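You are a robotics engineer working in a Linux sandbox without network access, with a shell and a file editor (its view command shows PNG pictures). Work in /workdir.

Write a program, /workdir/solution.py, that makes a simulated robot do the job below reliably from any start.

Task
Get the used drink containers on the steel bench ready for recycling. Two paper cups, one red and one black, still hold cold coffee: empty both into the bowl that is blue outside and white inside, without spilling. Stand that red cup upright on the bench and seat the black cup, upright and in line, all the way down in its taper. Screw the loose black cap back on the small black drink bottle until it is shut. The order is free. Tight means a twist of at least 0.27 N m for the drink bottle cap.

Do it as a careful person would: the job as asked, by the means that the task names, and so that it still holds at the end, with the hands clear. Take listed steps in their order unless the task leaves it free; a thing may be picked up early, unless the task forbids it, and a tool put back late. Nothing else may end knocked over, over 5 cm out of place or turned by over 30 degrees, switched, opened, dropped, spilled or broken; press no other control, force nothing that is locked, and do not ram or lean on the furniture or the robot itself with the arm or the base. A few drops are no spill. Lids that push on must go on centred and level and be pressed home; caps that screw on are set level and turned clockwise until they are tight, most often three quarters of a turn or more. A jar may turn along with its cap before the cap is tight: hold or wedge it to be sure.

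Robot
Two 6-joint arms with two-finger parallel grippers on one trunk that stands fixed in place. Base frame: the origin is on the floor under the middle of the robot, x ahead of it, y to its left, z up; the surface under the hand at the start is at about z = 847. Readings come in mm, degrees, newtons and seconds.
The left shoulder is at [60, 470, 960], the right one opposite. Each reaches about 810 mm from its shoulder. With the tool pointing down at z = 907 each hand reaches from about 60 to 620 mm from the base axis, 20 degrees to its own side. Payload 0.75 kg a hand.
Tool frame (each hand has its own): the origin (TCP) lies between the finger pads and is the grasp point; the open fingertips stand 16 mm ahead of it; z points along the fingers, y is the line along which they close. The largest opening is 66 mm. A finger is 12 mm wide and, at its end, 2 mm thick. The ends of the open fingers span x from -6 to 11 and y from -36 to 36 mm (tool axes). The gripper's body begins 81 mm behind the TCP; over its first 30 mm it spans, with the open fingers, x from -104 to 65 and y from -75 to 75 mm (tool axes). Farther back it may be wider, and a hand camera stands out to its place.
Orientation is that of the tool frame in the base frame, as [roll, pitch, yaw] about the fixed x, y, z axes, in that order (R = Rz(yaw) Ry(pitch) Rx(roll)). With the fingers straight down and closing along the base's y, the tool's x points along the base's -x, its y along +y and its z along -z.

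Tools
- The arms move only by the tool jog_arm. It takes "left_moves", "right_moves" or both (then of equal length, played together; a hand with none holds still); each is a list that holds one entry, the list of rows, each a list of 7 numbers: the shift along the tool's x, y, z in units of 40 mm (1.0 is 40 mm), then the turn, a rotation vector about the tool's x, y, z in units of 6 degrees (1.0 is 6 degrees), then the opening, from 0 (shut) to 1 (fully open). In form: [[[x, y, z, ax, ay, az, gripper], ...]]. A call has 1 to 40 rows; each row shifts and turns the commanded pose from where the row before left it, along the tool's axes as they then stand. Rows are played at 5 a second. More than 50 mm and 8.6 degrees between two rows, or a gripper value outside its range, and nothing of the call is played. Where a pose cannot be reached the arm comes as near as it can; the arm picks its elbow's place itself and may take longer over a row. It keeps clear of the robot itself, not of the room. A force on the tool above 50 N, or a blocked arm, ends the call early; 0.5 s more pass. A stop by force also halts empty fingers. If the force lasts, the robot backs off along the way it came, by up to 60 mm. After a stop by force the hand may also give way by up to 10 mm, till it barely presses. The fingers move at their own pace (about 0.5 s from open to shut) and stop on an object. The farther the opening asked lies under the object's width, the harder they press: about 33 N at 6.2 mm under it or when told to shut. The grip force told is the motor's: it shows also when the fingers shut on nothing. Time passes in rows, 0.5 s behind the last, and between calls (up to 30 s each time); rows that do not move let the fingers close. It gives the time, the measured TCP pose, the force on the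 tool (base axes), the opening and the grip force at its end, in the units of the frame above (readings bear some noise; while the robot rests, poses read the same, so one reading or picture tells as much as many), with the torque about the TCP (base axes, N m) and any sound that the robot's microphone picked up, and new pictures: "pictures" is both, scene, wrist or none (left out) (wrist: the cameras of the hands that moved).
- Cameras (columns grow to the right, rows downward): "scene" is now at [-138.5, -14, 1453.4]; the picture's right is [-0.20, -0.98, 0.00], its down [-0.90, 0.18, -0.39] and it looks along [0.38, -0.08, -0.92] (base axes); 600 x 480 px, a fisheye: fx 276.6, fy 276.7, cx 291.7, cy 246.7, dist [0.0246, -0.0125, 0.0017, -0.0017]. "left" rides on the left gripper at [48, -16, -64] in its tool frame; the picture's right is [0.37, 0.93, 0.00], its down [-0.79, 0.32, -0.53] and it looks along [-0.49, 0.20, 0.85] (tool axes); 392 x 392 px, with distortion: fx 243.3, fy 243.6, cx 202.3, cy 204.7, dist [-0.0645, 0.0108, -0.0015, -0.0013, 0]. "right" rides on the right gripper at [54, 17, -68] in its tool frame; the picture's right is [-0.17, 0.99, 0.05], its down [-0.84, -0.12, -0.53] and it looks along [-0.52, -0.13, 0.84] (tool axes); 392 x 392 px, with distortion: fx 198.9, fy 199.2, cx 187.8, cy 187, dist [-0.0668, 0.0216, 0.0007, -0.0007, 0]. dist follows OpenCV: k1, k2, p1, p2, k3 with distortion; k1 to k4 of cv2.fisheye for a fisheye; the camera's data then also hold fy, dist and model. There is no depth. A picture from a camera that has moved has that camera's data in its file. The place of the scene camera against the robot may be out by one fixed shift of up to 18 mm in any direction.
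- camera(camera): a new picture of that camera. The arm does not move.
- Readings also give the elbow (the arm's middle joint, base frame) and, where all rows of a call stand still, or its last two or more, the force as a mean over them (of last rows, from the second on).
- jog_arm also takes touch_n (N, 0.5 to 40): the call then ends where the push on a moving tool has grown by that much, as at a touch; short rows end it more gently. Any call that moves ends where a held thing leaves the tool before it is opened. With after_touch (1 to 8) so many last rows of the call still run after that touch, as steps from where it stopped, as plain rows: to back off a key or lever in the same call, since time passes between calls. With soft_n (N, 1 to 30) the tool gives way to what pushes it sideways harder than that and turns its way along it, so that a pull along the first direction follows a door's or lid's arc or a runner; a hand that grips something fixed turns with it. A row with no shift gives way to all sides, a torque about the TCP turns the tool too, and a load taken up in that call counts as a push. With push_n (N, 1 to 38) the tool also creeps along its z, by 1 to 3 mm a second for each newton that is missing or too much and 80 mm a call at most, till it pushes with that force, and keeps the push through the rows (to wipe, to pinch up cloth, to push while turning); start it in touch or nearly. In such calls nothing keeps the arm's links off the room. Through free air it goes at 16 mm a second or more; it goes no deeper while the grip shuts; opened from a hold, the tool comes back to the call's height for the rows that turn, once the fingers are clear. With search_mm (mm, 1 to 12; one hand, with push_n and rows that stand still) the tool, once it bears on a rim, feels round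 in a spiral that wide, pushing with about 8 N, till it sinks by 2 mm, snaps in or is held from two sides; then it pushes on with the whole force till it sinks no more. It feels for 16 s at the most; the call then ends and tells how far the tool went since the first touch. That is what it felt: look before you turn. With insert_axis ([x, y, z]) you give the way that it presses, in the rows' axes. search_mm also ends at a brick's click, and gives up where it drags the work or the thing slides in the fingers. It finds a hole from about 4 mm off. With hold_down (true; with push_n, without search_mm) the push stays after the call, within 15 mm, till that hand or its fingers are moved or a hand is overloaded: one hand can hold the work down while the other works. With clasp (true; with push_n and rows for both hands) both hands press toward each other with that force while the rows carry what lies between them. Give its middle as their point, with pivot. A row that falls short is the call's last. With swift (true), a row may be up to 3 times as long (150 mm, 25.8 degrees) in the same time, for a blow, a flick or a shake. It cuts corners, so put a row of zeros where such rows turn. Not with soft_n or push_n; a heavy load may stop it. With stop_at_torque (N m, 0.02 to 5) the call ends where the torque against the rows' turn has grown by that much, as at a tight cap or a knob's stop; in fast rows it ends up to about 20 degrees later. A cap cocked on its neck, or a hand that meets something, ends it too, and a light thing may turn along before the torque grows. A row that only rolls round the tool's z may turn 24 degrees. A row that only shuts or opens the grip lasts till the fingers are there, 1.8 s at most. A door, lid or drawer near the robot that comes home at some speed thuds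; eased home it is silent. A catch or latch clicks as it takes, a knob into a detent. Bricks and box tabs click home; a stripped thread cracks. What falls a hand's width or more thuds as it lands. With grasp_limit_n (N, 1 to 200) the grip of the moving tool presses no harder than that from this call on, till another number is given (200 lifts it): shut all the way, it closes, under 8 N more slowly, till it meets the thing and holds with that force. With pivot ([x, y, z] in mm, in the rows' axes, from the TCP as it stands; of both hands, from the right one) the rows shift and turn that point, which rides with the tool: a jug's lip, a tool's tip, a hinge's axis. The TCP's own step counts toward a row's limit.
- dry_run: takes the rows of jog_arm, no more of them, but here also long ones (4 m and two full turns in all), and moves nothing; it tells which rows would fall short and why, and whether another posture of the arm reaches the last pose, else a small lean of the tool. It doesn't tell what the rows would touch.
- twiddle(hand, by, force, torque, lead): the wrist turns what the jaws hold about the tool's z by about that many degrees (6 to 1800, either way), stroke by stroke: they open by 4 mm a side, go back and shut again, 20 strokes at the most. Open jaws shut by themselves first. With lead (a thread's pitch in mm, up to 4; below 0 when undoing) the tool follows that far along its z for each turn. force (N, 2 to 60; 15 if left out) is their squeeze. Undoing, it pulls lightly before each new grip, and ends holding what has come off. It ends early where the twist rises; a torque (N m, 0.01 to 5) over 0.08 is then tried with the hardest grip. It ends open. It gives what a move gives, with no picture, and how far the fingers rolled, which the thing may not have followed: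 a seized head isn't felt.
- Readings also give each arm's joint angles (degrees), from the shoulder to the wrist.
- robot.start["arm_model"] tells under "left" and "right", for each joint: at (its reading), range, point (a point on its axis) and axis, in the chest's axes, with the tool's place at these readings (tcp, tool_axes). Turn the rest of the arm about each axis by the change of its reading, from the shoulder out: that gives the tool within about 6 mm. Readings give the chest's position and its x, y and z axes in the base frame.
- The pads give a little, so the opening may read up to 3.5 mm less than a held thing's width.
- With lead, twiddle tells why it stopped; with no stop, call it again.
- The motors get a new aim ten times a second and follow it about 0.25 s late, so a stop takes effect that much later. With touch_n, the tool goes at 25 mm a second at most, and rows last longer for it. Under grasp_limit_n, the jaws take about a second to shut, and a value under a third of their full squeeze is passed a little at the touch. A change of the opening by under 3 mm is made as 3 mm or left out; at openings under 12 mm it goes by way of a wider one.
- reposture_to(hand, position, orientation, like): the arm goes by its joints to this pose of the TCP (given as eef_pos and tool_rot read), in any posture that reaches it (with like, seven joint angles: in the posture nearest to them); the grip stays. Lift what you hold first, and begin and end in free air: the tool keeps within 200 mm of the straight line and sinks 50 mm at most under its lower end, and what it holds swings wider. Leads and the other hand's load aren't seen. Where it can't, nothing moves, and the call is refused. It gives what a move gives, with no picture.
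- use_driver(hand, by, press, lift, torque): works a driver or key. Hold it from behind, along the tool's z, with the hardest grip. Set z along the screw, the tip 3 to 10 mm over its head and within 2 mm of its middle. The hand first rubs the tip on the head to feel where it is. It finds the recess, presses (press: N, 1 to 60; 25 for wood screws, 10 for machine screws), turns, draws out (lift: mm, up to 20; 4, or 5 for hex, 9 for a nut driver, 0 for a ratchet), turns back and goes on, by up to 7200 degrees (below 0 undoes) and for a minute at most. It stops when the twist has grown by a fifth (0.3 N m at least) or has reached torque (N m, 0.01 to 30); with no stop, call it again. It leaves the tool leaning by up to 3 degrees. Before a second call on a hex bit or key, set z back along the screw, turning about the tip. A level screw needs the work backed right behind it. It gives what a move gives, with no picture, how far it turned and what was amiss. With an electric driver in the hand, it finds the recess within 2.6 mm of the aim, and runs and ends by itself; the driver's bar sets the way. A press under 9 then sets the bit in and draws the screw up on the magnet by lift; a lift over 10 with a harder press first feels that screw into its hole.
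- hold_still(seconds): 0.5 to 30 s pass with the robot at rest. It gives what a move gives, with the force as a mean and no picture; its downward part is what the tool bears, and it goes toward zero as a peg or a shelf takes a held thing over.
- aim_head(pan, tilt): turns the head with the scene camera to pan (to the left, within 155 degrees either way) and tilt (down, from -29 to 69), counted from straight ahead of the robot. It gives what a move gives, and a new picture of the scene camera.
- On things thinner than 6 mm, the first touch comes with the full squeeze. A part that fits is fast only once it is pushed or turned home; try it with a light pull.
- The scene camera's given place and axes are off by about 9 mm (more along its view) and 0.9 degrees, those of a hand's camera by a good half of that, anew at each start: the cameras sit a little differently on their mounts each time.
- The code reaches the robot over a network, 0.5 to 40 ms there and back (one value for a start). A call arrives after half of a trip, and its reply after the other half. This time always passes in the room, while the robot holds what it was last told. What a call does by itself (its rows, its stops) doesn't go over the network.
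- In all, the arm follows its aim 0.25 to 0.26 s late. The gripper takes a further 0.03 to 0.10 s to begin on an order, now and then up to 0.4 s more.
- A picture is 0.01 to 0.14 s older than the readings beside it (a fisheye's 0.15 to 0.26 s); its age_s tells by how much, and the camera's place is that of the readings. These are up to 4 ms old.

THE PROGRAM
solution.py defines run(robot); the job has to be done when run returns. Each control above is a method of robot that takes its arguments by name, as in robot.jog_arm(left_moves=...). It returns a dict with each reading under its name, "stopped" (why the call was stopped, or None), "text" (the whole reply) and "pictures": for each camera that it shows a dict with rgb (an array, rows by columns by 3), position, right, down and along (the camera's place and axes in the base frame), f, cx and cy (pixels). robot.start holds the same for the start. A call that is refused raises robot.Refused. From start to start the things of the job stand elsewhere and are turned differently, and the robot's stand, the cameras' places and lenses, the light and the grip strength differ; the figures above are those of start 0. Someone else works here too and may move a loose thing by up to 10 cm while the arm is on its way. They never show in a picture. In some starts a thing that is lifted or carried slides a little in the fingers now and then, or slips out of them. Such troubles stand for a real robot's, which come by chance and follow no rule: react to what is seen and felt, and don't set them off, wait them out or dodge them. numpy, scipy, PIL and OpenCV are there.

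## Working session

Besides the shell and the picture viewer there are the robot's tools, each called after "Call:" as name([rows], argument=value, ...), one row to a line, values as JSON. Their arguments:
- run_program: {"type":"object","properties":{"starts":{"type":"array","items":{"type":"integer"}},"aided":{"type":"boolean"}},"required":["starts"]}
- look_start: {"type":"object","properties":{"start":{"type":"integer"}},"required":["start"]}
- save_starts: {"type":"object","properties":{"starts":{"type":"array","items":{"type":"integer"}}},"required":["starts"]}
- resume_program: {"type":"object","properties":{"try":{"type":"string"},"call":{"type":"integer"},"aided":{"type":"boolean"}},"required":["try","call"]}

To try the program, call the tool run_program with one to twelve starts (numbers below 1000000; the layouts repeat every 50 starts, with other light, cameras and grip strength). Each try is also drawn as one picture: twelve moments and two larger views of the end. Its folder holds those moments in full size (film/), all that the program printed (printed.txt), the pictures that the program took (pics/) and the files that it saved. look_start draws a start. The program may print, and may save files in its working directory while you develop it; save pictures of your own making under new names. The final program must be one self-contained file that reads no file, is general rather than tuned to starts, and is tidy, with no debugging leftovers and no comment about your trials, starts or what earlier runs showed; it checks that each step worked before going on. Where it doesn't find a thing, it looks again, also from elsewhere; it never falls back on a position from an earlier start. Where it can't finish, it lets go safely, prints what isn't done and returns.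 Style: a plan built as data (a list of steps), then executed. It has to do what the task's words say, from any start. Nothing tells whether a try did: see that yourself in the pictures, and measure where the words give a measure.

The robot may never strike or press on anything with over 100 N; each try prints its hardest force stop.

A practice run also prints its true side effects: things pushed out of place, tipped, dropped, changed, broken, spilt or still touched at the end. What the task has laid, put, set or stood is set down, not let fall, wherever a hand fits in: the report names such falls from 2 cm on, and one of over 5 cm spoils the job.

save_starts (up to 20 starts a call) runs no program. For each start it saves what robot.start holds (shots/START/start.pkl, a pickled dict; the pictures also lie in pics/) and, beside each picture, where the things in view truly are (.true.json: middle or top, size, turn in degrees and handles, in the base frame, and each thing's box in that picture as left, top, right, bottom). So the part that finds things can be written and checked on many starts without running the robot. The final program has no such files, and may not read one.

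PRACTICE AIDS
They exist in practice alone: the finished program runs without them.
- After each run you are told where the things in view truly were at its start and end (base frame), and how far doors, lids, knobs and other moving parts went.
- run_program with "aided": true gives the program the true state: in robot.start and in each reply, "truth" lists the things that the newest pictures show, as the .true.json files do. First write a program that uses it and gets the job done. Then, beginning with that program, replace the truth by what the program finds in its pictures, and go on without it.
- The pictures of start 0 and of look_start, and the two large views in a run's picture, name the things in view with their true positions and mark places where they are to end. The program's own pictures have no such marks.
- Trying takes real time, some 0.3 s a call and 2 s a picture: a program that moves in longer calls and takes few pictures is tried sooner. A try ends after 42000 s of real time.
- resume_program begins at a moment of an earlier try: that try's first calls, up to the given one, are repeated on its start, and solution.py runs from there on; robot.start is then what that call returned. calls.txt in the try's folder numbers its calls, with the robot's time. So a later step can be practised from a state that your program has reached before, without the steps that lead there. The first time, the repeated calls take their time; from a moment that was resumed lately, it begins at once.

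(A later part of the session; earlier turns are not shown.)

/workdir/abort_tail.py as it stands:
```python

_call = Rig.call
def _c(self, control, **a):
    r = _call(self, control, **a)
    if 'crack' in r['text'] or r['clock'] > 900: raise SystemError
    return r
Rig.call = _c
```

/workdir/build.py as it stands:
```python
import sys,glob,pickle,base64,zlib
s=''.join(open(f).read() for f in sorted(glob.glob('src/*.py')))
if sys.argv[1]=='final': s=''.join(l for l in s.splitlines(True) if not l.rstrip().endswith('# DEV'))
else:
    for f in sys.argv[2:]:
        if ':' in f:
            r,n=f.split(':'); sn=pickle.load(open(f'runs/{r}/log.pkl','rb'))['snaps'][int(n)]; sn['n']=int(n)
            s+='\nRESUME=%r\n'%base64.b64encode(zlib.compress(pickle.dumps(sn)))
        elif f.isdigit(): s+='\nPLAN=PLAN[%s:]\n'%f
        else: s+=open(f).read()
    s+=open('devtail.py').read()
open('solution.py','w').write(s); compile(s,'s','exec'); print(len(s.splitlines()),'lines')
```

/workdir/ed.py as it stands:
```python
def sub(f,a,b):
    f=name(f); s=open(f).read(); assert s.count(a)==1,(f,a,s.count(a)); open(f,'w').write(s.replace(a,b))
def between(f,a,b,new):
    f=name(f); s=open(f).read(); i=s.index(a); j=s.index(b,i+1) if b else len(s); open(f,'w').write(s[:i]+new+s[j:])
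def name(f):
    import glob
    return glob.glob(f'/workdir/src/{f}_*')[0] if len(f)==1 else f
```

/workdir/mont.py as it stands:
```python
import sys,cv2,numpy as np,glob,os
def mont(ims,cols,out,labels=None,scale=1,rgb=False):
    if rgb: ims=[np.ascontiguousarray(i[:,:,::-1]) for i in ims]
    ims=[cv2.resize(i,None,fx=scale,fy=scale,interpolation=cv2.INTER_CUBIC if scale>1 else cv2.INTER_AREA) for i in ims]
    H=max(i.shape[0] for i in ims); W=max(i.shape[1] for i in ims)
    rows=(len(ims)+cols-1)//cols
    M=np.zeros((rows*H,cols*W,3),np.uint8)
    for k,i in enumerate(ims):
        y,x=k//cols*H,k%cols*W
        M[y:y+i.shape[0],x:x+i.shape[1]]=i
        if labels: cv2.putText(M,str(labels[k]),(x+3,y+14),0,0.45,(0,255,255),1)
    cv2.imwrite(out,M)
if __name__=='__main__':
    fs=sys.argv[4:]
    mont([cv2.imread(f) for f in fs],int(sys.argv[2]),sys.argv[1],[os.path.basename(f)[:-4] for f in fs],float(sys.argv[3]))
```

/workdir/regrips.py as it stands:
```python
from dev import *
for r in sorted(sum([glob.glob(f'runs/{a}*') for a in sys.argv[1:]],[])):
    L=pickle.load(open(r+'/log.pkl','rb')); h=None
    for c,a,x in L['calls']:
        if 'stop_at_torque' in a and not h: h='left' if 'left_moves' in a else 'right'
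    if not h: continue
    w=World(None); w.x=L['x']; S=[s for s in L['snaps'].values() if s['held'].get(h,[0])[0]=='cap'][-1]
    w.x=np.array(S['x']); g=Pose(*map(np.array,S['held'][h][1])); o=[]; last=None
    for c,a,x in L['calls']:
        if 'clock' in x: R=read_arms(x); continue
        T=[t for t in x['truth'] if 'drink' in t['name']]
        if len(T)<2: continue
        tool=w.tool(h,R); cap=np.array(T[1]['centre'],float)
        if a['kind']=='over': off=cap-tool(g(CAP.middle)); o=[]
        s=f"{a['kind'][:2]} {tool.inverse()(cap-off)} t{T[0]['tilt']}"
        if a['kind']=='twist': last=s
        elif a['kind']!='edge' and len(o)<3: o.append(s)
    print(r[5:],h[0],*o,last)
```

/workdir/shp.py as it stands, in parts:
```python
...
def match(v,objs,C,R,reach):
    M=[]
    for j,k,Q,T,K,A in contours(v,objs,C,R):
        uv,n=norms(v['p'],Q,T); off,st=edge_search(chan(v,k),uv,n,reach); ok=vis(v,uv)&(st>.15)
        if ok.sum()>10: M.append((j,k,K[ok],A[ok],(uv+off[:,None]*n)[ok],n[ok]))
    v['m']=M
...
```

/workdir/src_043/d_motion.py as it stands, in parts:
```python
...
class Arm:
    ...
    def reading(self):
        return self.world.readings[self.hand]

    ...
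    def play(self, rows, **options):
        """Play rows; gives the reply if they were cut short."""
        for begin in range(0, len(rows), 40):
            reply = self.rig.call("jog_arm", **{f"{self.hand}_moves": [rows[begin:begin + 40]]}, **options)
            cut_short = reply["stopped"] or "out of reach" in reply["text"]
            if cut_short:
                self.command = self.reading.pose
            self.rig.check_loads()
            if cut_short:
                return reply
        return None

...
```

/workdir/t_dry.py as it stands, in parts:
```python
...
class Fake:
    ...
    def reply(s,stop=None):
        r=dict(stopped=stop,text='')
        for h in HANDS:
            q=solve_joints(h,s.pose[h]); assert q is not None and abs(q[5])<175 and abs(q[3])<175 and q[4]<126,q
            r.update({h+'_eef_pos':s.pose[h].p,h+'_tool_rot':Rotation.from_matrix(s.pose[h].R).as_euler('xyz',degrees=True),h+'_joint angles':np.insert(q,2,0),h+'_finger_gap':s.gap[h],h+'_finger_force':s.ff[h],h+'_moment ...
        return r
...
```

```bash
cd /workdir && cat > pushes.py <<'E'
import re,sys,glob
for R in sorted(glob.glob(f'runs/{sys.argv[1]}_*')):
    L=[re.sub(r' +',' ',l) for l in open(R+'/out.txt')]
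    o=[];on=False
    for l in L:
        if l.startswith('STEP'): on='tighten' in l
        if not on: continue
        m=re.match(r' c(\d+) t\d+ \S+ ([lr]) (\d+)r (.*?)z([\d.]+) F \[(.*?)\] gap ([\d.]+) ([\d.]+)',l)
        if m and float(m[8])>25:
            if 'limit' in m[4]: z0=float(m[5]); o.append('|g'+m[7])
            else: o.append('%.0f/%.0f'%(float(m[5])-z0,float(m[6].split()[2])))
        m=re.match(r' (stroke|twist) (\S+) (\S+).*tilt (\d+)',l)
        if m: o.append(f'S{float(m[2]):.0f}t{m[4]}' if m[1]=='stroke' else 'T'+m[3][1:])
    print(R[14:],*o)
E
python3 pushes.py 044; python3 regrips.py 044; cat moved.py; python3 moved.py 044
```

```text
116 |g29.40 -1/27 -2/8 S60t1 -2/21 -2/21 T.21 -2/17 T.22 -2/21 T.25 -2/15 T.25 -2/22 T.23 -2/15 T.32 -2/15 T.62 -2/8
127 |g29.40 -0/26 -2/6 S62t0 -2/21 -2/12 T.24 -2/18 T.44 -2/11
130 |g29.30 -0/25 -2/29 S120t0 -2/11 |g29.50 -0/17 0/0 S-152t0 0/10 0/10 T.14 0/10 T.12 0/5 T.29 0/6 T.59 0/4
34 |g29.30 -1/26 -4/3 S67t1 -5/22 -5/16 T.29 -5/16 T.47 -5/5
35 |g29.70 -0/25 -2/0 S69t1 -1/21 -1/22 T.30 -1/22 T.54 -1/3
36 |g29.30 -0/30 -1/5 S58t1 -1/25 -1/23 T.22 -1/20 T.25 -1/22 T.21 -1/21 T.26 -1/26 T.28 -2/24 T.32 -2/20 T.40 -2/20 T.69 -1/11
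53 |g29.50 -0/26 -2/8 S58t1 -2/22 -2/10 T.21 -2/16 T.27 -2/16 T.30 -2/11 T.26 -2/18 T.27 -2/21 T.29 -2/19 T.67 -2/10
61 |g29.00 -0/23 -2/9 S56t0 -2/20 -2/20 T.15 -2/18 T.49 -2/-3
77 |g29.50 -1/27 -3/27 S120t0 -3/19 |g29.20 -0/23 -0/-2 S-153t0 -0/21 -0/17 T.09 -0/15 T.21 -0/15 T.49 -0/-5
82 |g28.90 -0/16 -2/16 S120t1 -2/4 |g29.60 -0/25 -1/1 S-75t0 -1/22 -1/20 T.19 -1/17 T.49 -1/-2
044_start116 r ov [ 2.6 -0.2 13.0] t0 tu [ 2.8  0.7 12.6] t0 re [ 4.2  0.4 12.4] t0 tw [ 3.8  0.4 12.6] t1
044_start127 r ov [ 2.0 -0.2 12.7] t0 tu [ 0.8  0.3 12.4] t0 re [ 1.0  0.7 10.5] t0 tw [ 2.4 -0.9 10.2] t0
044_start130 r ov [ 0.9 -0.3 11.9] t0 tu [-0.4  0.4 12.0] t0 re [ 3.9  1.0 10.4] t0 tw [ 3.7  1.9 13.2] t1
044_start34 r ov [ 2.1 -0.1 14.0] t0 tu [ 1.5 -0.8 12.7] t1 re [ 0.3 -0.1 11.7] t2 tw [ 1.2 -0.8  9.7] t1
044_start35 r ov [ 1.6 -0.1 13.0] t0 tu [ 1.8 -0.1 13.3] t1 re [ 4.3 -0.1 13.2] t0 tw [ 3.7  0.1 12.5] t0
044_start36 r ov [ 0.6 -0.1 11.6] t0 tu [-0.1  0.0 11.7] t0 re [ 3.5  0.9 10.3] t0 tw [ 3.7 -0.4  9.2] t2
044_start53 r ov [ 0.5 -0.3 11.6] t0 tu [ 0.9  0.6 11.9] t1 re [ 3.6  0.1 11.4] t0 tw [ 3.2  0.2 11.3] t0
044_start61 l ov [ 0.9  0.1 10.2] t0 tu [ 0.2  0.1 10.1] t0 re [ 1.6 -0.7  8.7] t0 tw [ 1.4 -0.4  8.6] t0
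044_start77 r ov [ 0.7 -0.1 12.8] t0 tu [-1.3 -0.8 12.9] t4 re [ 2.3  0.3 12.4] t1 tw [ 3.5  0.6 14.3] t0
044_start82 r ov [ 1.7 -0.4 11.8] t0 tu [ 1.5  0.1 12.6] t1 re [ 4.0  0.6 10.9] t1 tw [ 5.3  0.7 14.3] t0
from dev import *
import os
for r in sorted(os.listdir('runs')):
    if r[:3] not in sys.argv[1:]: continue
    try: L=pickle.load(open(f'runs/{r}/log.pkl','rb'))
    except Exception: continue
    last={}; out=[]; closed={h:False for h in HANDS}; touched=set()
    for c,a,R in L['calls']:
        if 'clock' not in R: continue
        for h in HANDS:
            if R[h+'_finger_force']>.7:
                for n,(p,t) in last.items():
                    if np.linalg.norm((p-R[h+'_eef_pos'])[:2])<50: touched.add(n)
        T=R.get('truth',[]); cups=[t for t in T if 'paper' in t['name']]
        for t in T:
            if 'centre' not in t or ('paper' in t['name'] and len(cups)<2): continue
            n=t['name']+('2' if len(cups)==2 and t is cups[1] else ''); p=np.array(t['centre'])
            if n in last and np.linalg.norm(p-last[n][0])>8 and n not in touched: out.append(f"{n} t{last[n][1]:.0f}-{R['clock']:.0f} {p-last[n][0]}")
            if n in last and np.linalg.norm(p-last[n][0])<1 and all(np.linalg.norm(p-R[h+'_eef_pos'])>200 for h in HANDS): touched.discard(n)
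            last[n]=p,R['clock']
    print(r,out[:4])
044_start116 []
044_start127 []
044_start130 []
044_start34 ['used paper cup t244-246 [-13.0  40.0   0.0]']
044_start35 ['used paper cup t86-86 [ 92.0 232.0   0.0]', 'clean paper cup t86-86 [ 2.0 68.0  0.0]', 'clean paper cup t86-86 [ 68.0 -70.0   0.0]', 'used paper cup t86-92 [ -92.0 -232.0    0.0]']
044_start36 []
044_start53 []
044_start61 []
044_start77 []
044_start82 []
```

```bash
cd /workdir && sed 's/  */ /g' runs/044_start34/out.txt | tail -22 | cut -c1-150; ls runs/044_start34/film; grep -E "shift|Trouble" runs/044_start34/out.txt; python3 mont.py tmp/a.png 3 1 $(ls runs/044_start34/film/* | tail -5 | head -3)
```

```text
 c156 t223 w311/28 r 1r z1017.5 F [-13.5 -10.0 -5.8] gap 43.70 0.00 
 settle right [-0.0 0.7 -0.6] 0.18 [ 0.0 0.2 -0.2 0.0 0.0 0.0]
 c157 t224 w313/28 r 2r {'grasp_limit_n': 30} z1018.1 F [-12.6 -9.5 -0.7] gap 29.30 32.70 
 regrip v49 TRUE cap-bottle [ 0.0 -2.0 80.0] yaw -22.0 118.0 tilt 2 2 est err [ 6.9 -0.4 -1.1]
 c159 t226 w316/28 r 6r z1016.8 F [ 7.6 6.5 26.0] gap 29.30 32.60 
 c160 t234 w330/28 r 40r {'stop_at_torque': 0.09} z1014.1 F [-0.1 -0.8 2.7] gap 29.30 33.00 stopped in row 33 (right hand): the torque grew by the amo
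 stroke 67.40 -0.08 v50 TRUE cap-bottle [ 1.0 -2.0 78.0] yaw -30.0 -106.0 tilt 1 2 est err [ 3.9 -2.4 -1.1]
 c162 t236 w333/28 l 2r {'grasp_limit_n': 22} z933.0 F [0.8 2.8 3.5] gap 39.50 18.50 
 c163 t238 w336/28 r 6r z1013.4 F [ 6.5 3.9 21.7] gap 29.40 33.00 
 c164 t238 w338/28 r 1r z1013.4 F [ 0.2 -1.2 15.6] gap 29.40 33.40 
 twist 67.90 0.29 29.40 v51 TRUE cap-bottle [ 2.0 -2.0 78.0] yaw -30.0 -106.0 tilt 1 2 est err [ 3.9 -2.4 -1.1]
 c166 t239 w340/28 r 1r z1013.4 F [ 1.5 0.4 16.4] gap 29.30 33.20 
 twist 69.00 0.47 29.30 v52 TRUE cap-bottle [ 1.0 -2.0 78.0] yaw -30.0 -107.0 tilt 1 2 est err [ 2.9 -2.4 -1.1]
 c168 t240 w342/28 r 1r z1013.3 F [-0.8 -0.4 5.0] gap 29.30 32.80 
 c169 t241 w344/28 r 2r z1013.3 F [2.3 4.5 3.7] gap 48.30 0.00 
 c170 t243 w347/28 r 5r z1053.2 F [-0.2 0.6 -8.9] gap 48.30 0.00 
 c171 t244 w348/28 l 2r z933.0 F [-1.6 2.9 0.2] gap 65.20 0.00 
 c172 t246 w351/28 l 8r z925.6 F [ 8.8 -20.0 -8.1] gap 65.20 0.10 
 c173 t253 w357/28 l 30r z1158.4 F [ -9.9 -0.1 -12.7] gap 65.20 0.10 
 c174 t254 w358/28 reposture_to l 0r {'hand': 'left', 'position': [292.5, 465.0, 1158.4], 'like': [3.099156354719728, -20.22784374193699, 0.0, 91.5994
 c175 t257 w361/28 r 13r z1160.2 F [ 1.7 0.8 -9.6] gap 48.30 0.10 
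 c176 t257 w362/28 reposture_to r 0r {'hand': 'right', 'position': [294.1, -472.3, 1160.2], 'like': [-1.8530069917483492, -19.19003838380946, 0.0, 90.
00_0s.png
01_18s.png
02_42s.png
03_60s.png
04_80s.png
05_96s.png
06_109s.png
07_132s.png
08_151s.png
09_180s.png
10_224s.png
11_257s.png
 shift 5.48 bottle right [ 375.0 -225.0  843.7]
 shift 0.61 cap None [ 449.8 -165.1  843.1]
```

View /workdir/tmp/a.png

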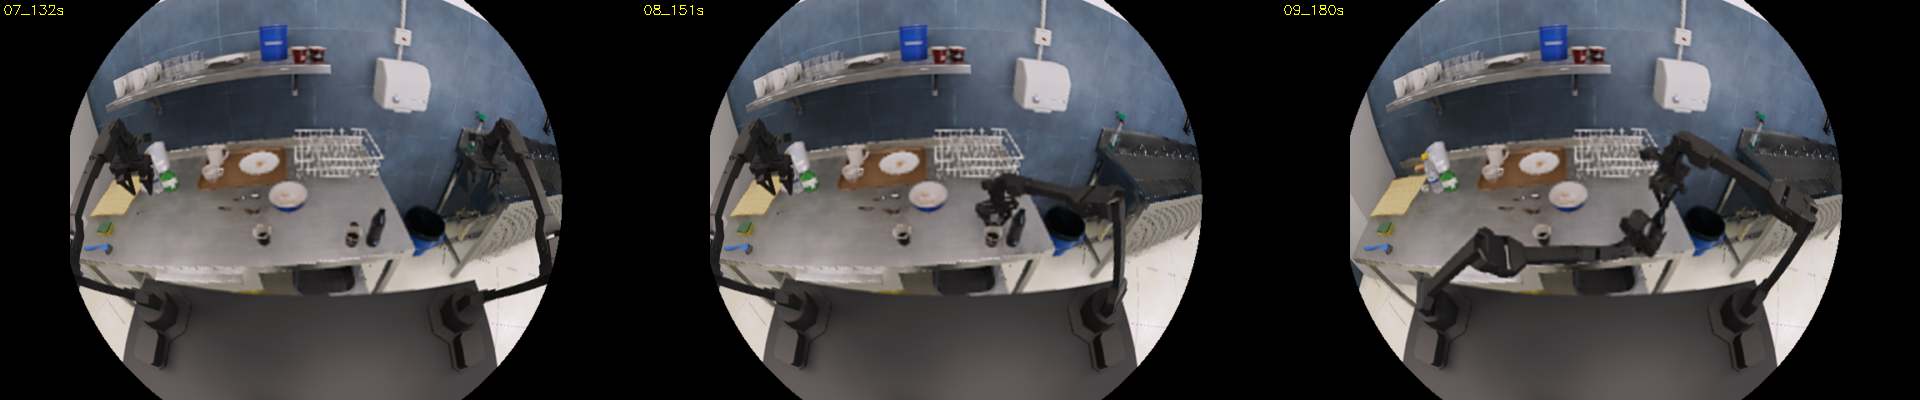

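```bash
cd /workdir && cat > t_u.py <<'E'
import re,sys,glob
for R in sorted(glob.glob('runs/04[134]_*')):
    L=[re.sub(r' +',' ',l) for l in open(R+'/out.txt')]
    C=[m for m in (re.match(r' c(\d+) t\d+ \S+ ([lr]) (\d+)r (.*?)z([\d.]+) F \[(.*?)\] gap ([\d.]+) ([\d.]+)',l) for l in L) if m]
    k=[m for m in C if "n': 22" in m[4]]
    if not k: continue
    D=[m for m in C if m[2]==k[-1][2]]; i=D.index(k[-1]); g=[m for m in D[:i] if "n': 7" in m[4]][-1]
    print(R[5:8]+R[14:],k[-1][2],'%.0f %.0f'%(float(D[i+1][5])-float(g[5]),float(D[i+2][5])-float(g[5])),end=' | ')
E
python3 t_u.py; echo; grep -E "settle left| l [0-9]+r" runs/044_start34/out.txt | sed 's/  */ /g' | tail -32 | cut -c1-110
```

```text
04126 l 0 12 | 04134 l -0 14 | 04135 l 0 14 | 04136 l -0 13 | 04139 l 1 1 | 04153 l 0 -0 | 04156 l 0 -3 | 04161 r -0 14 | 04177 l -1 15 | 04181 l 0 -3 | 04182 l 0 12 | 043108 r 0 15 | 043112 l 1 -6 | 043114 l -0 16 | 043116 l -7 4 | 043120 l 0 14 | 043127 l -0 -8 | 043128 l -0 17 | 043129 l -0 13 | 043130 l 0 -3 | 043159 r 0 20 | 04384 l -0 -4 | 04385 l -0 13 | 044116 l 0 15 | 044127 l 0 -5 | 044130 l 0 11 | 04434 l 0 -7 | 04435 l 1 12 | 04436 l 2 -6 | 04453 l -0 -4 | 04461 r 0 -6 | 04477 l 0 14 | 04482 l -0 -3 | 
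 settle left [-0.5 0.4 -2.8] 0.28 [ 0.0 -0.3 0.1 -0.8 0.4 0.7]
 c112 t178 w245/28 l 1r z935.7 F [-9.7 22.9 5.8] gap 65.90 0.00 
 settle left [ 1.3 0.2 -1.1] 0.23 [ 0.0 -0.3 -0.2 -0.2 0.4 0.1]
 c113 t179 w246/28 l 1r z935.5 F [ 4.7 -10.2 -10.1] gap 65.90 0.10 
 settle left [ 1.7 0.5 -1.3] 0.29 [ 0.0 -0.4 -0.2 -0.2 0.4 0.1]
 c114 t180 w247/28 l 1r z940.1 F [ 7.5 -15.6 -8.8] gap 65.90 0.10 
 settle left [-1.0 -0.2 3.2] 0.74 [ 0.1 -0.6 -0.0 -0.4 0.4 0.1]
 c115 t180 w248/28 l 1r z941.0 F [0.8 0.3 1.8] gap 65.90 0.00 
 settle left [-2.6 -1.3 4.0] 1.36 [ 0.1 -0.5 -0.1 -0.4 0.4 0.1]
 c116 t181 w249/28 l 1r z939.8 F [-5.2 11.7 5.8] gap 65.90 0.00 
 settle left [-1.0 -0.1 2.8] 0.29 [-0.0 -0.2 -0.2 0.1 0.4 0.1]
 c117 t182 w250/28 l 1r z933.7 F [-10.7 18.4 6.2] gap 65.90 0.00 
 settle left [ 0.4 0.5 -3.3] 0.22 [-0.1 -0.1 -0.2 -0.2 0.2 0.3]
 c118 t183 w251/28 l 1r z935.0 F [ 2.0 -6.4 -7.9] gap 65.90 0.20 
 settle left [ 2.7 1.5 -2.1] 0.24 [-0.1 -0.2 -0.2 -0.2 0.2 0.3]
 c119 t183 w252/28 l 1r z935.2 F [-0.7 4.7 -5.4] gap 65.90 0.20 
 c121 t184 w254/28 l 1r z928.9 F [-11.6 20.7 6.3] gap 65.90 0.10 
 settle left [ 0.2 0.9 -2.9] 0.23 [-0.0 -0.2 -0.2 0.1 0.2 -0.0]
 c122 t185 w255/28 l 1r z931.0 F [-2.6 3.5 -8.3] gap 65.90 0.10 
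 settle left [ 3.2 1.1 -1.7] 0.62 [-0.0 -0.2 -0.4 0.6 0.2 -0.6]
 c123 t186 w256/28 l 1r z933.7 F [ 10.8 -21.6 -10.1] gap 65.90 0.00 
 settle left [ 1.9 -0.4 0.2] 0.29 [ 0.0 -0.3 -0.3 -0.0 0.2 -0.0]
 c124 t186 w257/28 l 1r z934.0 F [ 12.1 -22.1 -11.1] gap 65.90 0.00 
 settle left [-0.2 -0.6 0.1] 0.81 [ 0.1 -0.5 -0.1 0.2 0.2 -0.0]
 c125 t189 w260/28 l 2r {'grasp_limit_n': 7} z933.3 F [ 6.0 -12.9 -2.7] gap 44.50 4.10 
 c149 t206 w292/28 l 2r z932.5 F [ 2.6 -4.1 -7.7] gap 55.90 0.10 
 c153 t213 w302/28 l 2r {'grasp_limit_n': 7} z932.6 F [ 3.2 -4.7 -7.2] gap 55.90 0.10 
 c162 t236 w333/28 l 2r {'grasp_limit_n': 22} z933.0 F [0.8 2.8 3.5] gap 39.50 18.50 
 c171 t244 w348/28 l 2r z933.0 F [-1.6 2.9 0.2] gap 65.20 0.00 
 c172 t246 w351/28 l 8r z925.6 F [ 8.8 -20.0 -8.1] gap 65.20 0.10 
 c173 t253 w357/28 l 30r z1158.4 F [ -9.9 -0.1 -12.7] gap 65.20 0.10 
 c174 t254 w358/28 reposture_to l 0r {'hand': 'left', 'position': [292.5, 465.0, 1158.4], 'like': [3.099156354
```

```bash
cd /workdir && grep -h -E "out of reach|commanded pose" runs/0*/out.txt runs/0*/printed.txt 2>/dev/null | sed -E 's/.*(stopped in|TEXT|row)/\1/; s/[0-9.]+/N/g' | sort | uniq -c | sort -rn | cut -c1-300 | head
```

```text
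     99 row N (right hand): the torque grew by the amount asked; the commanded pose is now the measured one
     28 row N (left hand): the held thing left the tool; the commanded pose is now the measured one
     18 row N (right hand): the held thing left the tool; the commanded pose is now the measured one
     12 row N (left hand): the torque grew by the amount asked; the commanded pose is now the measured one
      5 row N: joint N at its end (N is at the shoulder); short by N mm and N degrees)
      5 row N (right hand): the force on the tool passed its limit at N N (the readings are from after the stop); the commanded pose is now the measured one
      2 row N: the arm can't take that pose from this posture; short by N mm and N degrees)
      1 TEXT stopped: the force on the tool changed by as much as was asked; the commanded pose is now the measured one | fingers rolled: N | strokes: N
```

```bash
cd /workdir && cat > t_u.py <<'E'
import re,sys,glob
o=[]
for R in sorted(glob.glob('runs/04[134]_*')):
    L=[re.sub(r' +',' ',l) for l in open(R+'/out.txt')]
    C=[m for m in (re.match(r' c(\d+) t\d+ \S+ ([lr]) (\d+)r (.*?)z([\d.]+) F \[(.*?)\] gap ([\d.]+) ([\d.]+)',l) for l in L) if m]
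    k=[m for m in C if "n': 22" in m[4]]
    if not k: continue
    D=[m for m in C if m[2]==k[-1][2]]; i=D.index(k[-1]); g=[m for m in D[:i] if float(m[7])>60][-1]
    o.append((round(float(g[6].split()[2])),round(float(D[i+2][5])-float(D[i][5]))))
print(sorted(o))
E
python3 t_u.py; cat > /tmp/e.py <<'E'
from ed import *
sub('d','''        """Play rows; gives the reply if they were cut short."""''','''        """Play rows; gives the reply if they were cut short. A stop makes both arms aim at where they are."""''')
sub('d','''            if cut_short:
                self.command = self.reading.pose
''','''            for arm in self.rig.arms.values():
                if reply["stopped"] or cut_short and arm is self:
                    arm.command = arm.reading.pose
''')
E
python3 /tmp/e.py
```

```text
[(-11, -7), (-9, -7), (-9, -7), (-8, -6), (-8, -4), (-8, -3), (-8, -3), (-8, -1), (-7, -6), (-7, -5), (-7, -4), (-7, 0), (-6, -3), (-5, -3), (3, 11), (3, 13), (3, 16), (4, 11), (4, 12), (4, 13), (4, 14), (4, 15), (4, 15), (4, 17), (5, 11), (5, 14), (5, 15), (5, 15), (5, 20), (6, 12), (6, 13), (6, 16), (7, 13)]
```

```bash
cd /workdir && for r in 044_start34 044_start53 043_start130; do grep reposture runs/$r/out.txt | sed -E "s/.*'hand': '(.).*'position': \[[^,]*, [^,]*, ([0-9.]*)\].*/\1\2/" | tr '\n' ' '; echo; done; python3 build.py final; awk 'length>120' solution.py | wc -l; python3 -m pyflakes solution.py 2>&1 | head -3; timeout 500 python3 t_dry.py 1 8 9 14 21 7 59 5 2>&1 | cut -c1-200;  python3 build.py dev abort_tail.py
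```

```text
r1159.9 l1160.7 r1157.2 l1156.3 r1156.8 r1156.7 l1157.7 r1156.9 l1158.4 r1160.2 
l1158.6 r1158.1 l1157.1 r1155.4 r1159.2 r1157.9 l1153.9 r1159.6 
l1158.1 r1158.5 l1156.8 r1157.8 r1158.6 l1161.9 r1157.8 r1156.9 l1163.8 r1157.2 r1158.0 
1897 lines
0
python3.13: No module named pyflakes
1 28s 1221r pour r1.7/50 put0.2 bot>r(350,-125) 3.1 bot>r(550,-225) 1.9 
8 21s 1171r pour l2.2/43 put0.4 pour l2.1/43 bot>r(450,-150) 6.3 cap>r(525,-200) 3.2 
9 35s 1376r pour l2.2/43 put0.4 bot>r(400,175) 6.9 cap>r(425,75) 2.8 bot>r(675,-175) 3.0 
14 23s 1199r pour r3.1/43 put0.3 pour r2.9/43 bot>r(375,-100) 3.0 bot>r(525,-200) 1.9 
21 43s 1215r pour r1.9/50 put0.5 pour l3.4/43 bot>r(375,-100) 3.8 bot>r(500,-275) 1.9 
7 37s 1272r pour l2.7/43 put0.4 pour l2.6/43 bot>r(350,-75) 4.4 bot>r(575,-150) 2.0 
59 28s 1395r pour l2.7/43 put0.8 bot>r(425,175) 7.7 cap>r(450,50) 3.1 bot>r(675,-175) 3.3 
5 51s 1239r pour r1.5/50 put0.4 bla>l(375,50) 2.3 pour r1.4/58 bot>r(400,-150) 5.5 cap>r(475,-250) 2.2 
1993 lines
```

Call:
run_program(starts=[114,164,158,109,121,107,136,124,126,137,104,113], aided=true)

```text
start 114: the program ran to its end; ended at 464 s after 310 calls; force stops 0; side effects: none; picture: runs/045_start114/film.png
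truly, at the start (base frame, mm): used paper cup middle [450.0, -87.0, 880.0], turned 111.0 degrees; used bowl middle [611.0, -13.0, 885.0], turned -10.0 degrees; steel bench top top [744.0, 341.0, 851.0], turned -97.0 degrees; used paper cup middle [415.0, 154.0, 880.0], turned -51.0 degrees; empty drink bottle middle [523.0, -200.0, 932.0], turned -61.0 degrees; drink bottle cap middle [446.0, -212.0, 857.0], turned -43.0 degrees
truly, at the end (base frame, mm): used paper cup middle [449.0, -87.0, 880.0], turned 107.0 degrees; used bowl middle [611.0, -13.0, 885.0], turned -10.0 degrees; steel bench top top [744.0, 341.0, 851.0], turned -97.0 degrees; used paper cup middle [449.0, -87.0, 908.0], turned -148.0 degrees; empty drink bottle middle [530.0, -201.0, 932.0], turned 44.0 degrees; drink bottle cap middle [530.0, -201.0, 1010.0], turned -148.0 degrees
truly, parts that move: steel bench drawer slides from 0 (shut) to 605 (open) mm: 0 at the start, 0 to 0 on the way, 0 at the end
All steps are done.

start 164: the program ran to its end; ended at 445 s after 300 calls; force stops 0; side effects: none; picture: runs/045_start164/film.png
truly, at the start (base frame, mm): used paper cup middle [450.0, -87.0, 880.0], turned 111.0 degrees; used bowl middle [611.0, -13.0, 885.0], turned -10.0 degrees; steel bench top top [744.0, 341.0, 851.0], turned -97.0 degrees; used paper cup middle [415.0, 154.0, 880.0], turned -51.0 degrees; empty drink bottle middle [523.0, -200.0, 932.0], turned -61.0 degrees; drink bottle cap middle [446.0, -212.0, 857.0], turned -43.0 degrees
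truly, at the end (base frame, mm): used paper cup middle [401.0, -23.0, 880.0], turned 114.0 degrees; used bowl middle [611.0, -13.0, 885.0], turned -10.0 degrees; steel bench top top [744.0, 341.0, 851.0], turned -97.0 degrees; used paper cup middle [401.0, -23.0, 909.0], turned 25.0 degrees; empty drink bottle middle [529.0, -223.0, 932.0], turned 144.0 degrees; drink bottle cap middle [529.0, -223.0, 1010.0], turned -91.0 degrees
truly, parts that move: steel bench drawer slides from 0 (shut) to 605 (open) mm: 0 at the start, 0 to 0 on the way, 0 at the end
All steps are done.

start 158: the program ran to its end; ended at 494 s after 344 calls; force stops 0; side effects: none; picture: runs/045_start158/film.png
truly, at the start (base frame, mm): used paper cup middle [434.0, -6.0, 886.0], turned 177.0 degrees; used bowl middle [588.0, 49.0, 890.0], turned -69.0 degrees; steel bench top top [706.0, 490.0, 856.0], turned -84.0 degrees; used paper cup middle [403.0, 159.0, 886.0], turned -34.0 degrees; empty drink bottle middle [459.0, -149.0, 937.0], turned 67.0 degrees; drink bottle cap middle [537.0, -120.0, 862.0], turned -72.0 degrees; used fork middle [525.0, 314.0, 867.0], turned -48.0 degrees
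truly, at the end (base frame, mm): used paper cup middle [524.0, 156.0, 886.0], turned 100.0 degrees; used bowl middle [588.0, 49.0, 890.0], turned -69.0 degrees; steel bench top top [706.0, 490.0, 856.0], turned -84.0 degrees; used paper cup middle [524.0, 156.0, 913.0], turned -115.0 degrees; empty drink bottle middle [457.0, -117.0, 937.0], turned 82.0 degrees; drink bottle cap middle [457.0, -117.0, 1016.0], turned -54.0 degrees; used fork middle [525.0, 314.0, 867.0], turned -48.0 degrees
truly, parts that move: steel bench drawer slides from 0 (shut) to 605 (open) mm: 0 at the start, 0 to 0 on the way, 0 at the end
All steps are done.

start 109: the program ran to its end; ended at 516 s after 358 calls; force stops 0; side effects: none; picture: runs/045_start109/film.png
truly, at the start (base frame, mm): used paper cup middle [437.0, 59.0, 889.0], turned 104.0 degrees; used bowl middle [661.0, 136.0, 894.0], turned 160.0 degrees; steel bench top top [721.0, 501.0, 860.0], turned -87.0 degrees; used paper cup middle [426.0, 167.0, 889.0], turned -59.0 degrees; empty drink bottle middle [723.0, -173.0, 941.0], turned -76.0 degrees; drink bottle cap middle [515.0, -112.0, 866.0], turned -36.0 degrees
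truly, at the end (base frame, mm): used paper cup middle [486.0, 11.0, 889.0], turned 70.0 degrees; used bowl middle [661.0, 136.0, 894.0], turned 160.0 degrees; steel bench top top [721.0, 501.0, 860.0], turned -87.0 degrees; used paper cup middle [486.0, 11.0, 917.0], turned -151.0 degrees; empty drink bottle middle [662.0, -185.0, 941.0], turned -102.0 degrees
truly, parts that move: steel bench drawer slides from 0 (shut) to 605 (open) mm: 0 at the start, 0 to 0 on the way, 0 at the end; dryer start button slides from 0 (shut) to 4 (open) mm: -0 at the start, -0 to -0 on the way, -0 at the end
All steps are done.

start 121: the program ran to its end; ended at 459 s after 309 calls; force stops 0; side effects: none; picture: runs/045_start121/film.png
truly, at the start (base frame, mm): used paper cup middle [450.0, -40.0, 875.0], turned 89.0 degrees; used bowl middle [585.0, -35.0, 880.0], turned -89.0 degrees; steel bench top top [710.0, 409.0, 846.0], turned -95.0 degrees; used paper cup middle [446.0, 185.0, 875.0], turned -28.0 degrees; empty drink bottle middle [494.0, -268.0, 927.0], turned 177.0 degrees; drink bottle cap middle [429.0, -167.0, 852.0], turned -144.0 degrees; used fork middle [565.0, 288.0, 857.0], turned -129.0 degrees
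truly, at the end (base frame, mm): used paper cup middle [436.0, -61.0, 875.0], turned 81.0 degrees; used bowl middle [585.0, -35.0, 880.0], turned -89.0 degrees; steel bench top top [710.0, 409.0, 846.0], turned -95.0 degrees; used paper cup middle [436.0, -61.0, 903.0], turned 49.0 degrees; empty drink bottle middle [487.0, -264.0, 927.0], turned 146.0 degrees; drink bottle cap middle [487.0, -264.0, 1005.0], turned -146.0 degrees; used fork middle [565.0, 288.0, 857.0], turned -129.0 degrees
truly, parts that move: steel bench drawer slides from 0 (shut) to 605 (open) mm: 0 at the start, 0 to 0 on the way, 0 at the end
All steps are done.

start 107: the program ran to its end; ended at 461 s after 241 calls; force stops 0; side effects: litter bottle/cap tipped; litter bottle/cap is still touched; picture: runs/045_start107/film.png
truly, at the start (base frame, mm): used paper cup middle [411.0, -1.0, 881.0], turned -54.0 degrees; used bowl middle [592.0, -1.0, 885.0], turned -85.0 degrees; steel bench top top [730.0, 446.0, 851.0], turned -95.0 degrees; used paper cup middle [373.0, 134.0, 881.0], turned 51.0 degrees; empty drink bottle middle [592.0, -137.0, 932.0], turned -99.0 degrees; drink bottle cap middle [437.0, -108.0, 857.0], turned -67.0 degrees
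truly, at the end (base frame, mm): used paper cup middle [380.0, 18.0, 881.0], turned -40.0 degrees; used bowl middle [592.0, -1.0, 885.0], turned -85.0 degrees; steel bench top top [730.0, 446.0, 851.0], turned -95.0 degrees; used paper cup middle [380.0, 18.0, 908.0], turned 41.0 degrees; empty drink bottle middle [377.0, -104.0, 932.0], turned 18.0 degrees; drink bottle cap middle [300.0, -475.0, 1138.0], turned -170.0 degrees
truly, parts that move: steel bench drawer slides from 0 (shut) to 605 (open) mm: 0 at the start, 0 to 0 on the way, 0 at the end
o place to set down the cap
While clearing the hands: there is no place to set down the cap
While clearing the hands: there is no place to set down the cap
While clearing the hands: there is no place to set down the cap
While clearing the hands: there is no place to set down the cap
While clearing the hands: there is no place to set down the cap
Trying to stand the bottle near its old place: the right hand isn't free
While clearing the hands: there is no place to set down the cap
While clearing the hands: there is no place to set down the cap
While clearing the hands: there is no place to set down the cap
While clearing the hands: there is no place to set down the cap
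While clearing the hands: there is no place to set down the cap
While clearing the hands: there is no place to set down the cap
While clearing the hands: there is no place to set down the cap
While clearing the hands: there is no place to set down the cap
While clearing the hands: there is no place to set down the cap
While clearing the hands: there is no place to set down the cap
While clearing the hands: there is no place to set down the cap
While clearing the hands: there is no place to set down the cap
Trying to check the result: the cap isn't seen to stand as it should
While clearing the hands: there is no place to set down the cap
While clearing the hands: there is no place to set down the cap
While clearing the hands: there is no place to set down the cap
While clearing the hands: there is no place to set down the cap
While clearing the hands: there is no place to set down the cap
While clearing the hands: there is no place to set down the cap
While clearing the hands: there is no place to set down the cap
While clearing the hands: there is no place to set down the cap
While clearing the hands: there is no place to set down the cap
While clearing the hands: there is no place to set down the cap
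While clearing the hands: there is no place to set down the cap
While clearing the hands: there is no place to set down the cap
While clearing the hands: there is no place to set down the cap
While clearing the hands: there is no place to set down the cap
While clearing the hands: there is no place to set down the cap
While clearing the hands: there is no place to set down the cap
While clearing the hands: there is no place to set down the cap
While clearing the hands: there is no place to set down the cap
Not done: set the cap on the bottle; tighten the cap; stand the bottle near its old place

start 136: the program ran to its end; ended at 514 s after 326 calls; force stops 0; side effects: none; picture: runs/045_start136/film.png
truly, at the start (base frame, mm): used paper cup middle [266.0, -55.0, 872.0], turned -69.0 degrees; used bowl middle [517.0, -148.0, 877.0], turned 3.0 degrees; steel bench top top [636.0, 401.0, 843.0], turned -94.0 degrees; used paper cup middle [358.0, 171.0, 872.0], turned 53.0 degrees; empty drink bottle middle [540.0, -352.0, 924.0], turned -137.0 degrees; drink bottle cap middle [363.0, -168.0, 849.0], turned -146.0 degrees
truly, at the end (base frame, mm): used paper cup middle [307.0, -10.0, 872.0], turned -78.0 degrees; used bowl middle [517.0, -148.0, 877.0], turned 3.0 degrees; steel bench top top [636.0, 401.0, 843.0], turned -94.0 degrees; used paper cup middle [307.0, -10.0, 899.0], turned 108.0 degrees; empty drink bottle middle [536.0, -341.0, 924.0], turned 74.0 degrees; drink bottle cap middle [536.0, -341.0, 1002.0], turned 153.0 degrees; used fork middle [510.0, 238.0, 854.0], turned -91.0 degrees
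truly, parts that move: steel bench drawer slides from 0 (shut) to 605 (open) mm: 0 at the start, 0 to 0 on the way, 0 at the end; dryer start button slides from 0 (shut) to 4 (open) mm: -0 at the start, -0 to -0 on the way, -0 at the end
All steps are done.

start 124: the program ran to its end; ended at 553 s after 339 calls; force stops 0; side effects: none; picture: runs/045_start124/film.png
truly, at the start (base frame, mm): used paper cup middle [373.0, -75.0, 870.0], turned 68.0 degrees; used bowl middle [544.0, 92.0, 875.0], turned 148.0 degrees; steel bench top top [692.0, 407.0, 841.0], turned -97.0 degrees; used paper cup middle [372.0, 67.0, 870.0], turned -97.0 degrees; empty drink bottle middle [498.0, -272.0, 922.0], turned -86.0 degrees; drink bottle cap middle [373.0, -156.0, 847.0], turned -145.0 degrees
truly, at the end (base frame, mm): used paper cup middle [430.0, 143.0, 870.0], turned 21.0 degrees; used bowl middle [544.0, 92.0, 875.0], turned 148.0 degrees; steel bench top top [692.0, 407.0, 841.0], turned -97.0 degrees; used paper cup middle [430.0, 143.0, 898.0], turned -84.0 degrees; empty drink bottle middle [503.0, -285.0, 922.0], turned 136.0 degrees; drink bottle cap middle [503.0, -285.0, 1000.0], turned -177.0 degrees
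truly, parts that move: steel bench drawer slides from 0 (shut) to 605 (open) mm: 0 at the start, 0 to 0 on the way, 0 at the end; dryer start button slides from 0 (shut) to 4 (open) mm: -0 at the start, -0 to -0 on the way, -0 at the end
Trying to put the black cup in the red one: the black cup didn't go into the red one
All steps are done.

start 126: the program ran to its end; ended at 449 s after 316 calls; force stops 0; side effects: none; picture: runs/045_start126/film.png
truly, at the start (base frame, mm): used paper cup middle [355.0, -28.0, 880.0], turned -37.0 degrees; used bowl middle [551.0, 5.0, 885.0], turned -111.0 degrees; steel bench top top [645.0, 355.0, 851.0], turned -85.0 degrees; used paper cup middle [414.0, 121.0, 880.0], turned -35.0 degrees; empty drink bottle middle [458.0, -178.0, 932.0], turned 106.0 degrees; drink bottle cap middle [456.0, -243.0, 857.0], turned -113.0 degrees; used fork middle [532.0, 283.0, 862.0], turned -103.0 degrees
truly, at the end (base frame, mm): used paper cup middle [390.0, 37.0, 880.0], turned -34.0 degrees; used bowl middle [551.0, 5.0, 885.0], turned -111.0 degrees; steel bench top top [645.0, 355.0, 851.0], turned -85.0 degrees; used paper cup middle [390.0, 37.0, 907.0], turned -32.0 degrees; empty drink bottle middle [373.0, -121.0, 932.0], turned 102.0 degrees; drink bottle cap middle [373.0, -121.0, 1010.0], turned -1.0 degrees; used fork middle [532.0, 283.0, 862.0], turned -103.0 degrees
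truly, parts that move: steel bench drawer slides from 0 (shut) to 605 (open) mm: 0 at the start, 0 to 0 on the way, 0 at the end
Trying to put the black cup in the red one: the black cup didn't go into the red one
All steps are done.

start 137: the program ran to its end; ended at 495 s after 329 calls; force stops 0; side effects: none; picture: runs/045_start137/film.png
truly, at the start (base frame, mm): used paper cup middle [359.0, -90.0, 879.0], turned 24.0 degrees; used bowl middle [453.0, 70.0, 884.0], turned 84.0 degrees; steel bench top top [669.0, 442.0, 850.0], turned -92.0 degrees; used paper cup middle [369.0, 264.0, 879.0], turned -132.0 degrees; empty drink bottle middle [539.0, -143.0, 931.0], turned 86.0 degrees; drink bottle cap middle [414.0, -153.0, 856.0], turned -113.0 degrees; used fork middle [498.0, 347.0, 861.0], turned -113.0 degrees
truly, at the end (base frame, mm): used paper cup middle [319.0, 52.0, 879.0], turned 71.0 degrees; used bowl middle [453.0, 70.0, 884.0], turned 84.0 degrees; steel bench top top [669.0, 442.0, 850.0], turned -92.0 degrees; used paper cup middle [319.0, 52.0, 906.0], turned -149.0 degrees; empty drink bottle middle [519.0, -147.0, 931.0], turned -59.0 degrees; used fork middle [498.0, 347.0, 861.0], turned -113.0 degrees; drink bottle cap middle [519.0, -147.0, 1009.0], turned -139.0 degrees
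truly, parts that move: steel bench drawer slides from 0 (shut) to 605 (open) mm: 0 at the start, 0 to 0 on the way, 0 at the end
All steps are done.

start 104: the program ran to its end; ended at 474 s after 310 calls; force stops 0; side effects: none; picture: runs/045_start104/film.png
truly, at the start (base frame, mm): used paper cup middle [323.0, -223.0, 873.0], turned -6.0 degrees; used bowl middle [500.0, 40.0, 878.0], turned -1.0 degrees; steel bench top top [686.0, 346.0, 844.0], turned -96.0 degrees; used paper cup middle [327.0, 11.0, 873.0], turned 40.0 degrees; empty drink bottle middle [455.0, -241.0, 925.0], turned 110.0 degrees; drink bottle cap middle [397.0, -208.0, 850.0], turned -155.0 degrees
truly, at the end (base frame, mm): used paper cup middle [400.0, -109.0, 873.0], turned 1.0 degrees; used bowl middle [500.0, 40.0, 878.0], turned -1.0 degrees; steel bench top top [686.0, 346.0, 844.0], turned -96.0 degrees; used paper cup middle [400.0, -109.0, 901.0], turned -1.0 degrees; empty drink bottle middle [449.0, -233.0, 925.0], turned 33.0 degrees; drink bottle cap middle [449.0, -233.0, 1003.0], turned -120.0 degrees; used fork middle [501.0, 253.0, 855.0], turned -67.0 degrees
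truly, parts that move: steel bench drawer slides from 0 (shut) to 605 (open) mm: 0 at the start, 0 to 0 on the way, 0 at the end
All steps are done.

start 113: the program ran to its end; ended at 498 s after 295 calls; force stops 0; side effects: none; picture: runs/045_start113/film.png
truly, at the start (base frame, mm): used paper cup middle [312.0, -62.0, 887.0], turned 83.0 degrees; used bowl middle [531.0, -49.0, 892.0], turned 83.0 degrees; steel bench top top [618.0, 431.0, 858.0], turned -87.0 degrees; used paper cup middle [334.0, 62.0, 887.0], turned 81.0 degrees; empty drink bottle middle [619.0, -241.0, 939.0], turned 1.0 degrees; drink bottle cap middle [390.0, -169.0, 864.0], turned -74.0 degrees; used fork middle [495.0, 288.0, 869.0], turned -72.0 degrees
truly, at the end (base frame, mm): used paper cup middle [412.0, -100.0, 887.0], turned -41.0 degrees; used bowl middle [531.0, -49.0, 892.0], turned 83.0 degrees; steel bench top top [618.0, 431.0, 858.0], turned -87.0 degrees; used paper cup middle [412.0, -100.0, 915.0], turned -34.0 degrees; empty drink bottle middle [620.0, -253.0, 939.0], turned -89.0 degrees; drink bottle cap middle [620.0, -253.0, 1017.0], turned -173.0 degrees; used fork middle [495.0, 288.0, 869.0], turned -72.0 degrees
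truly, parts that move: steel bench drawer slides from 0 (shut) to 605 (open) mm: 0 at the start, 0 to 0 on the way, 0 at the end; dryer start button slides from 0 (shut) to 4 (open) mm: -0 at the start, -0 to -0 on the way, -0 at the end
All steps are done.
```

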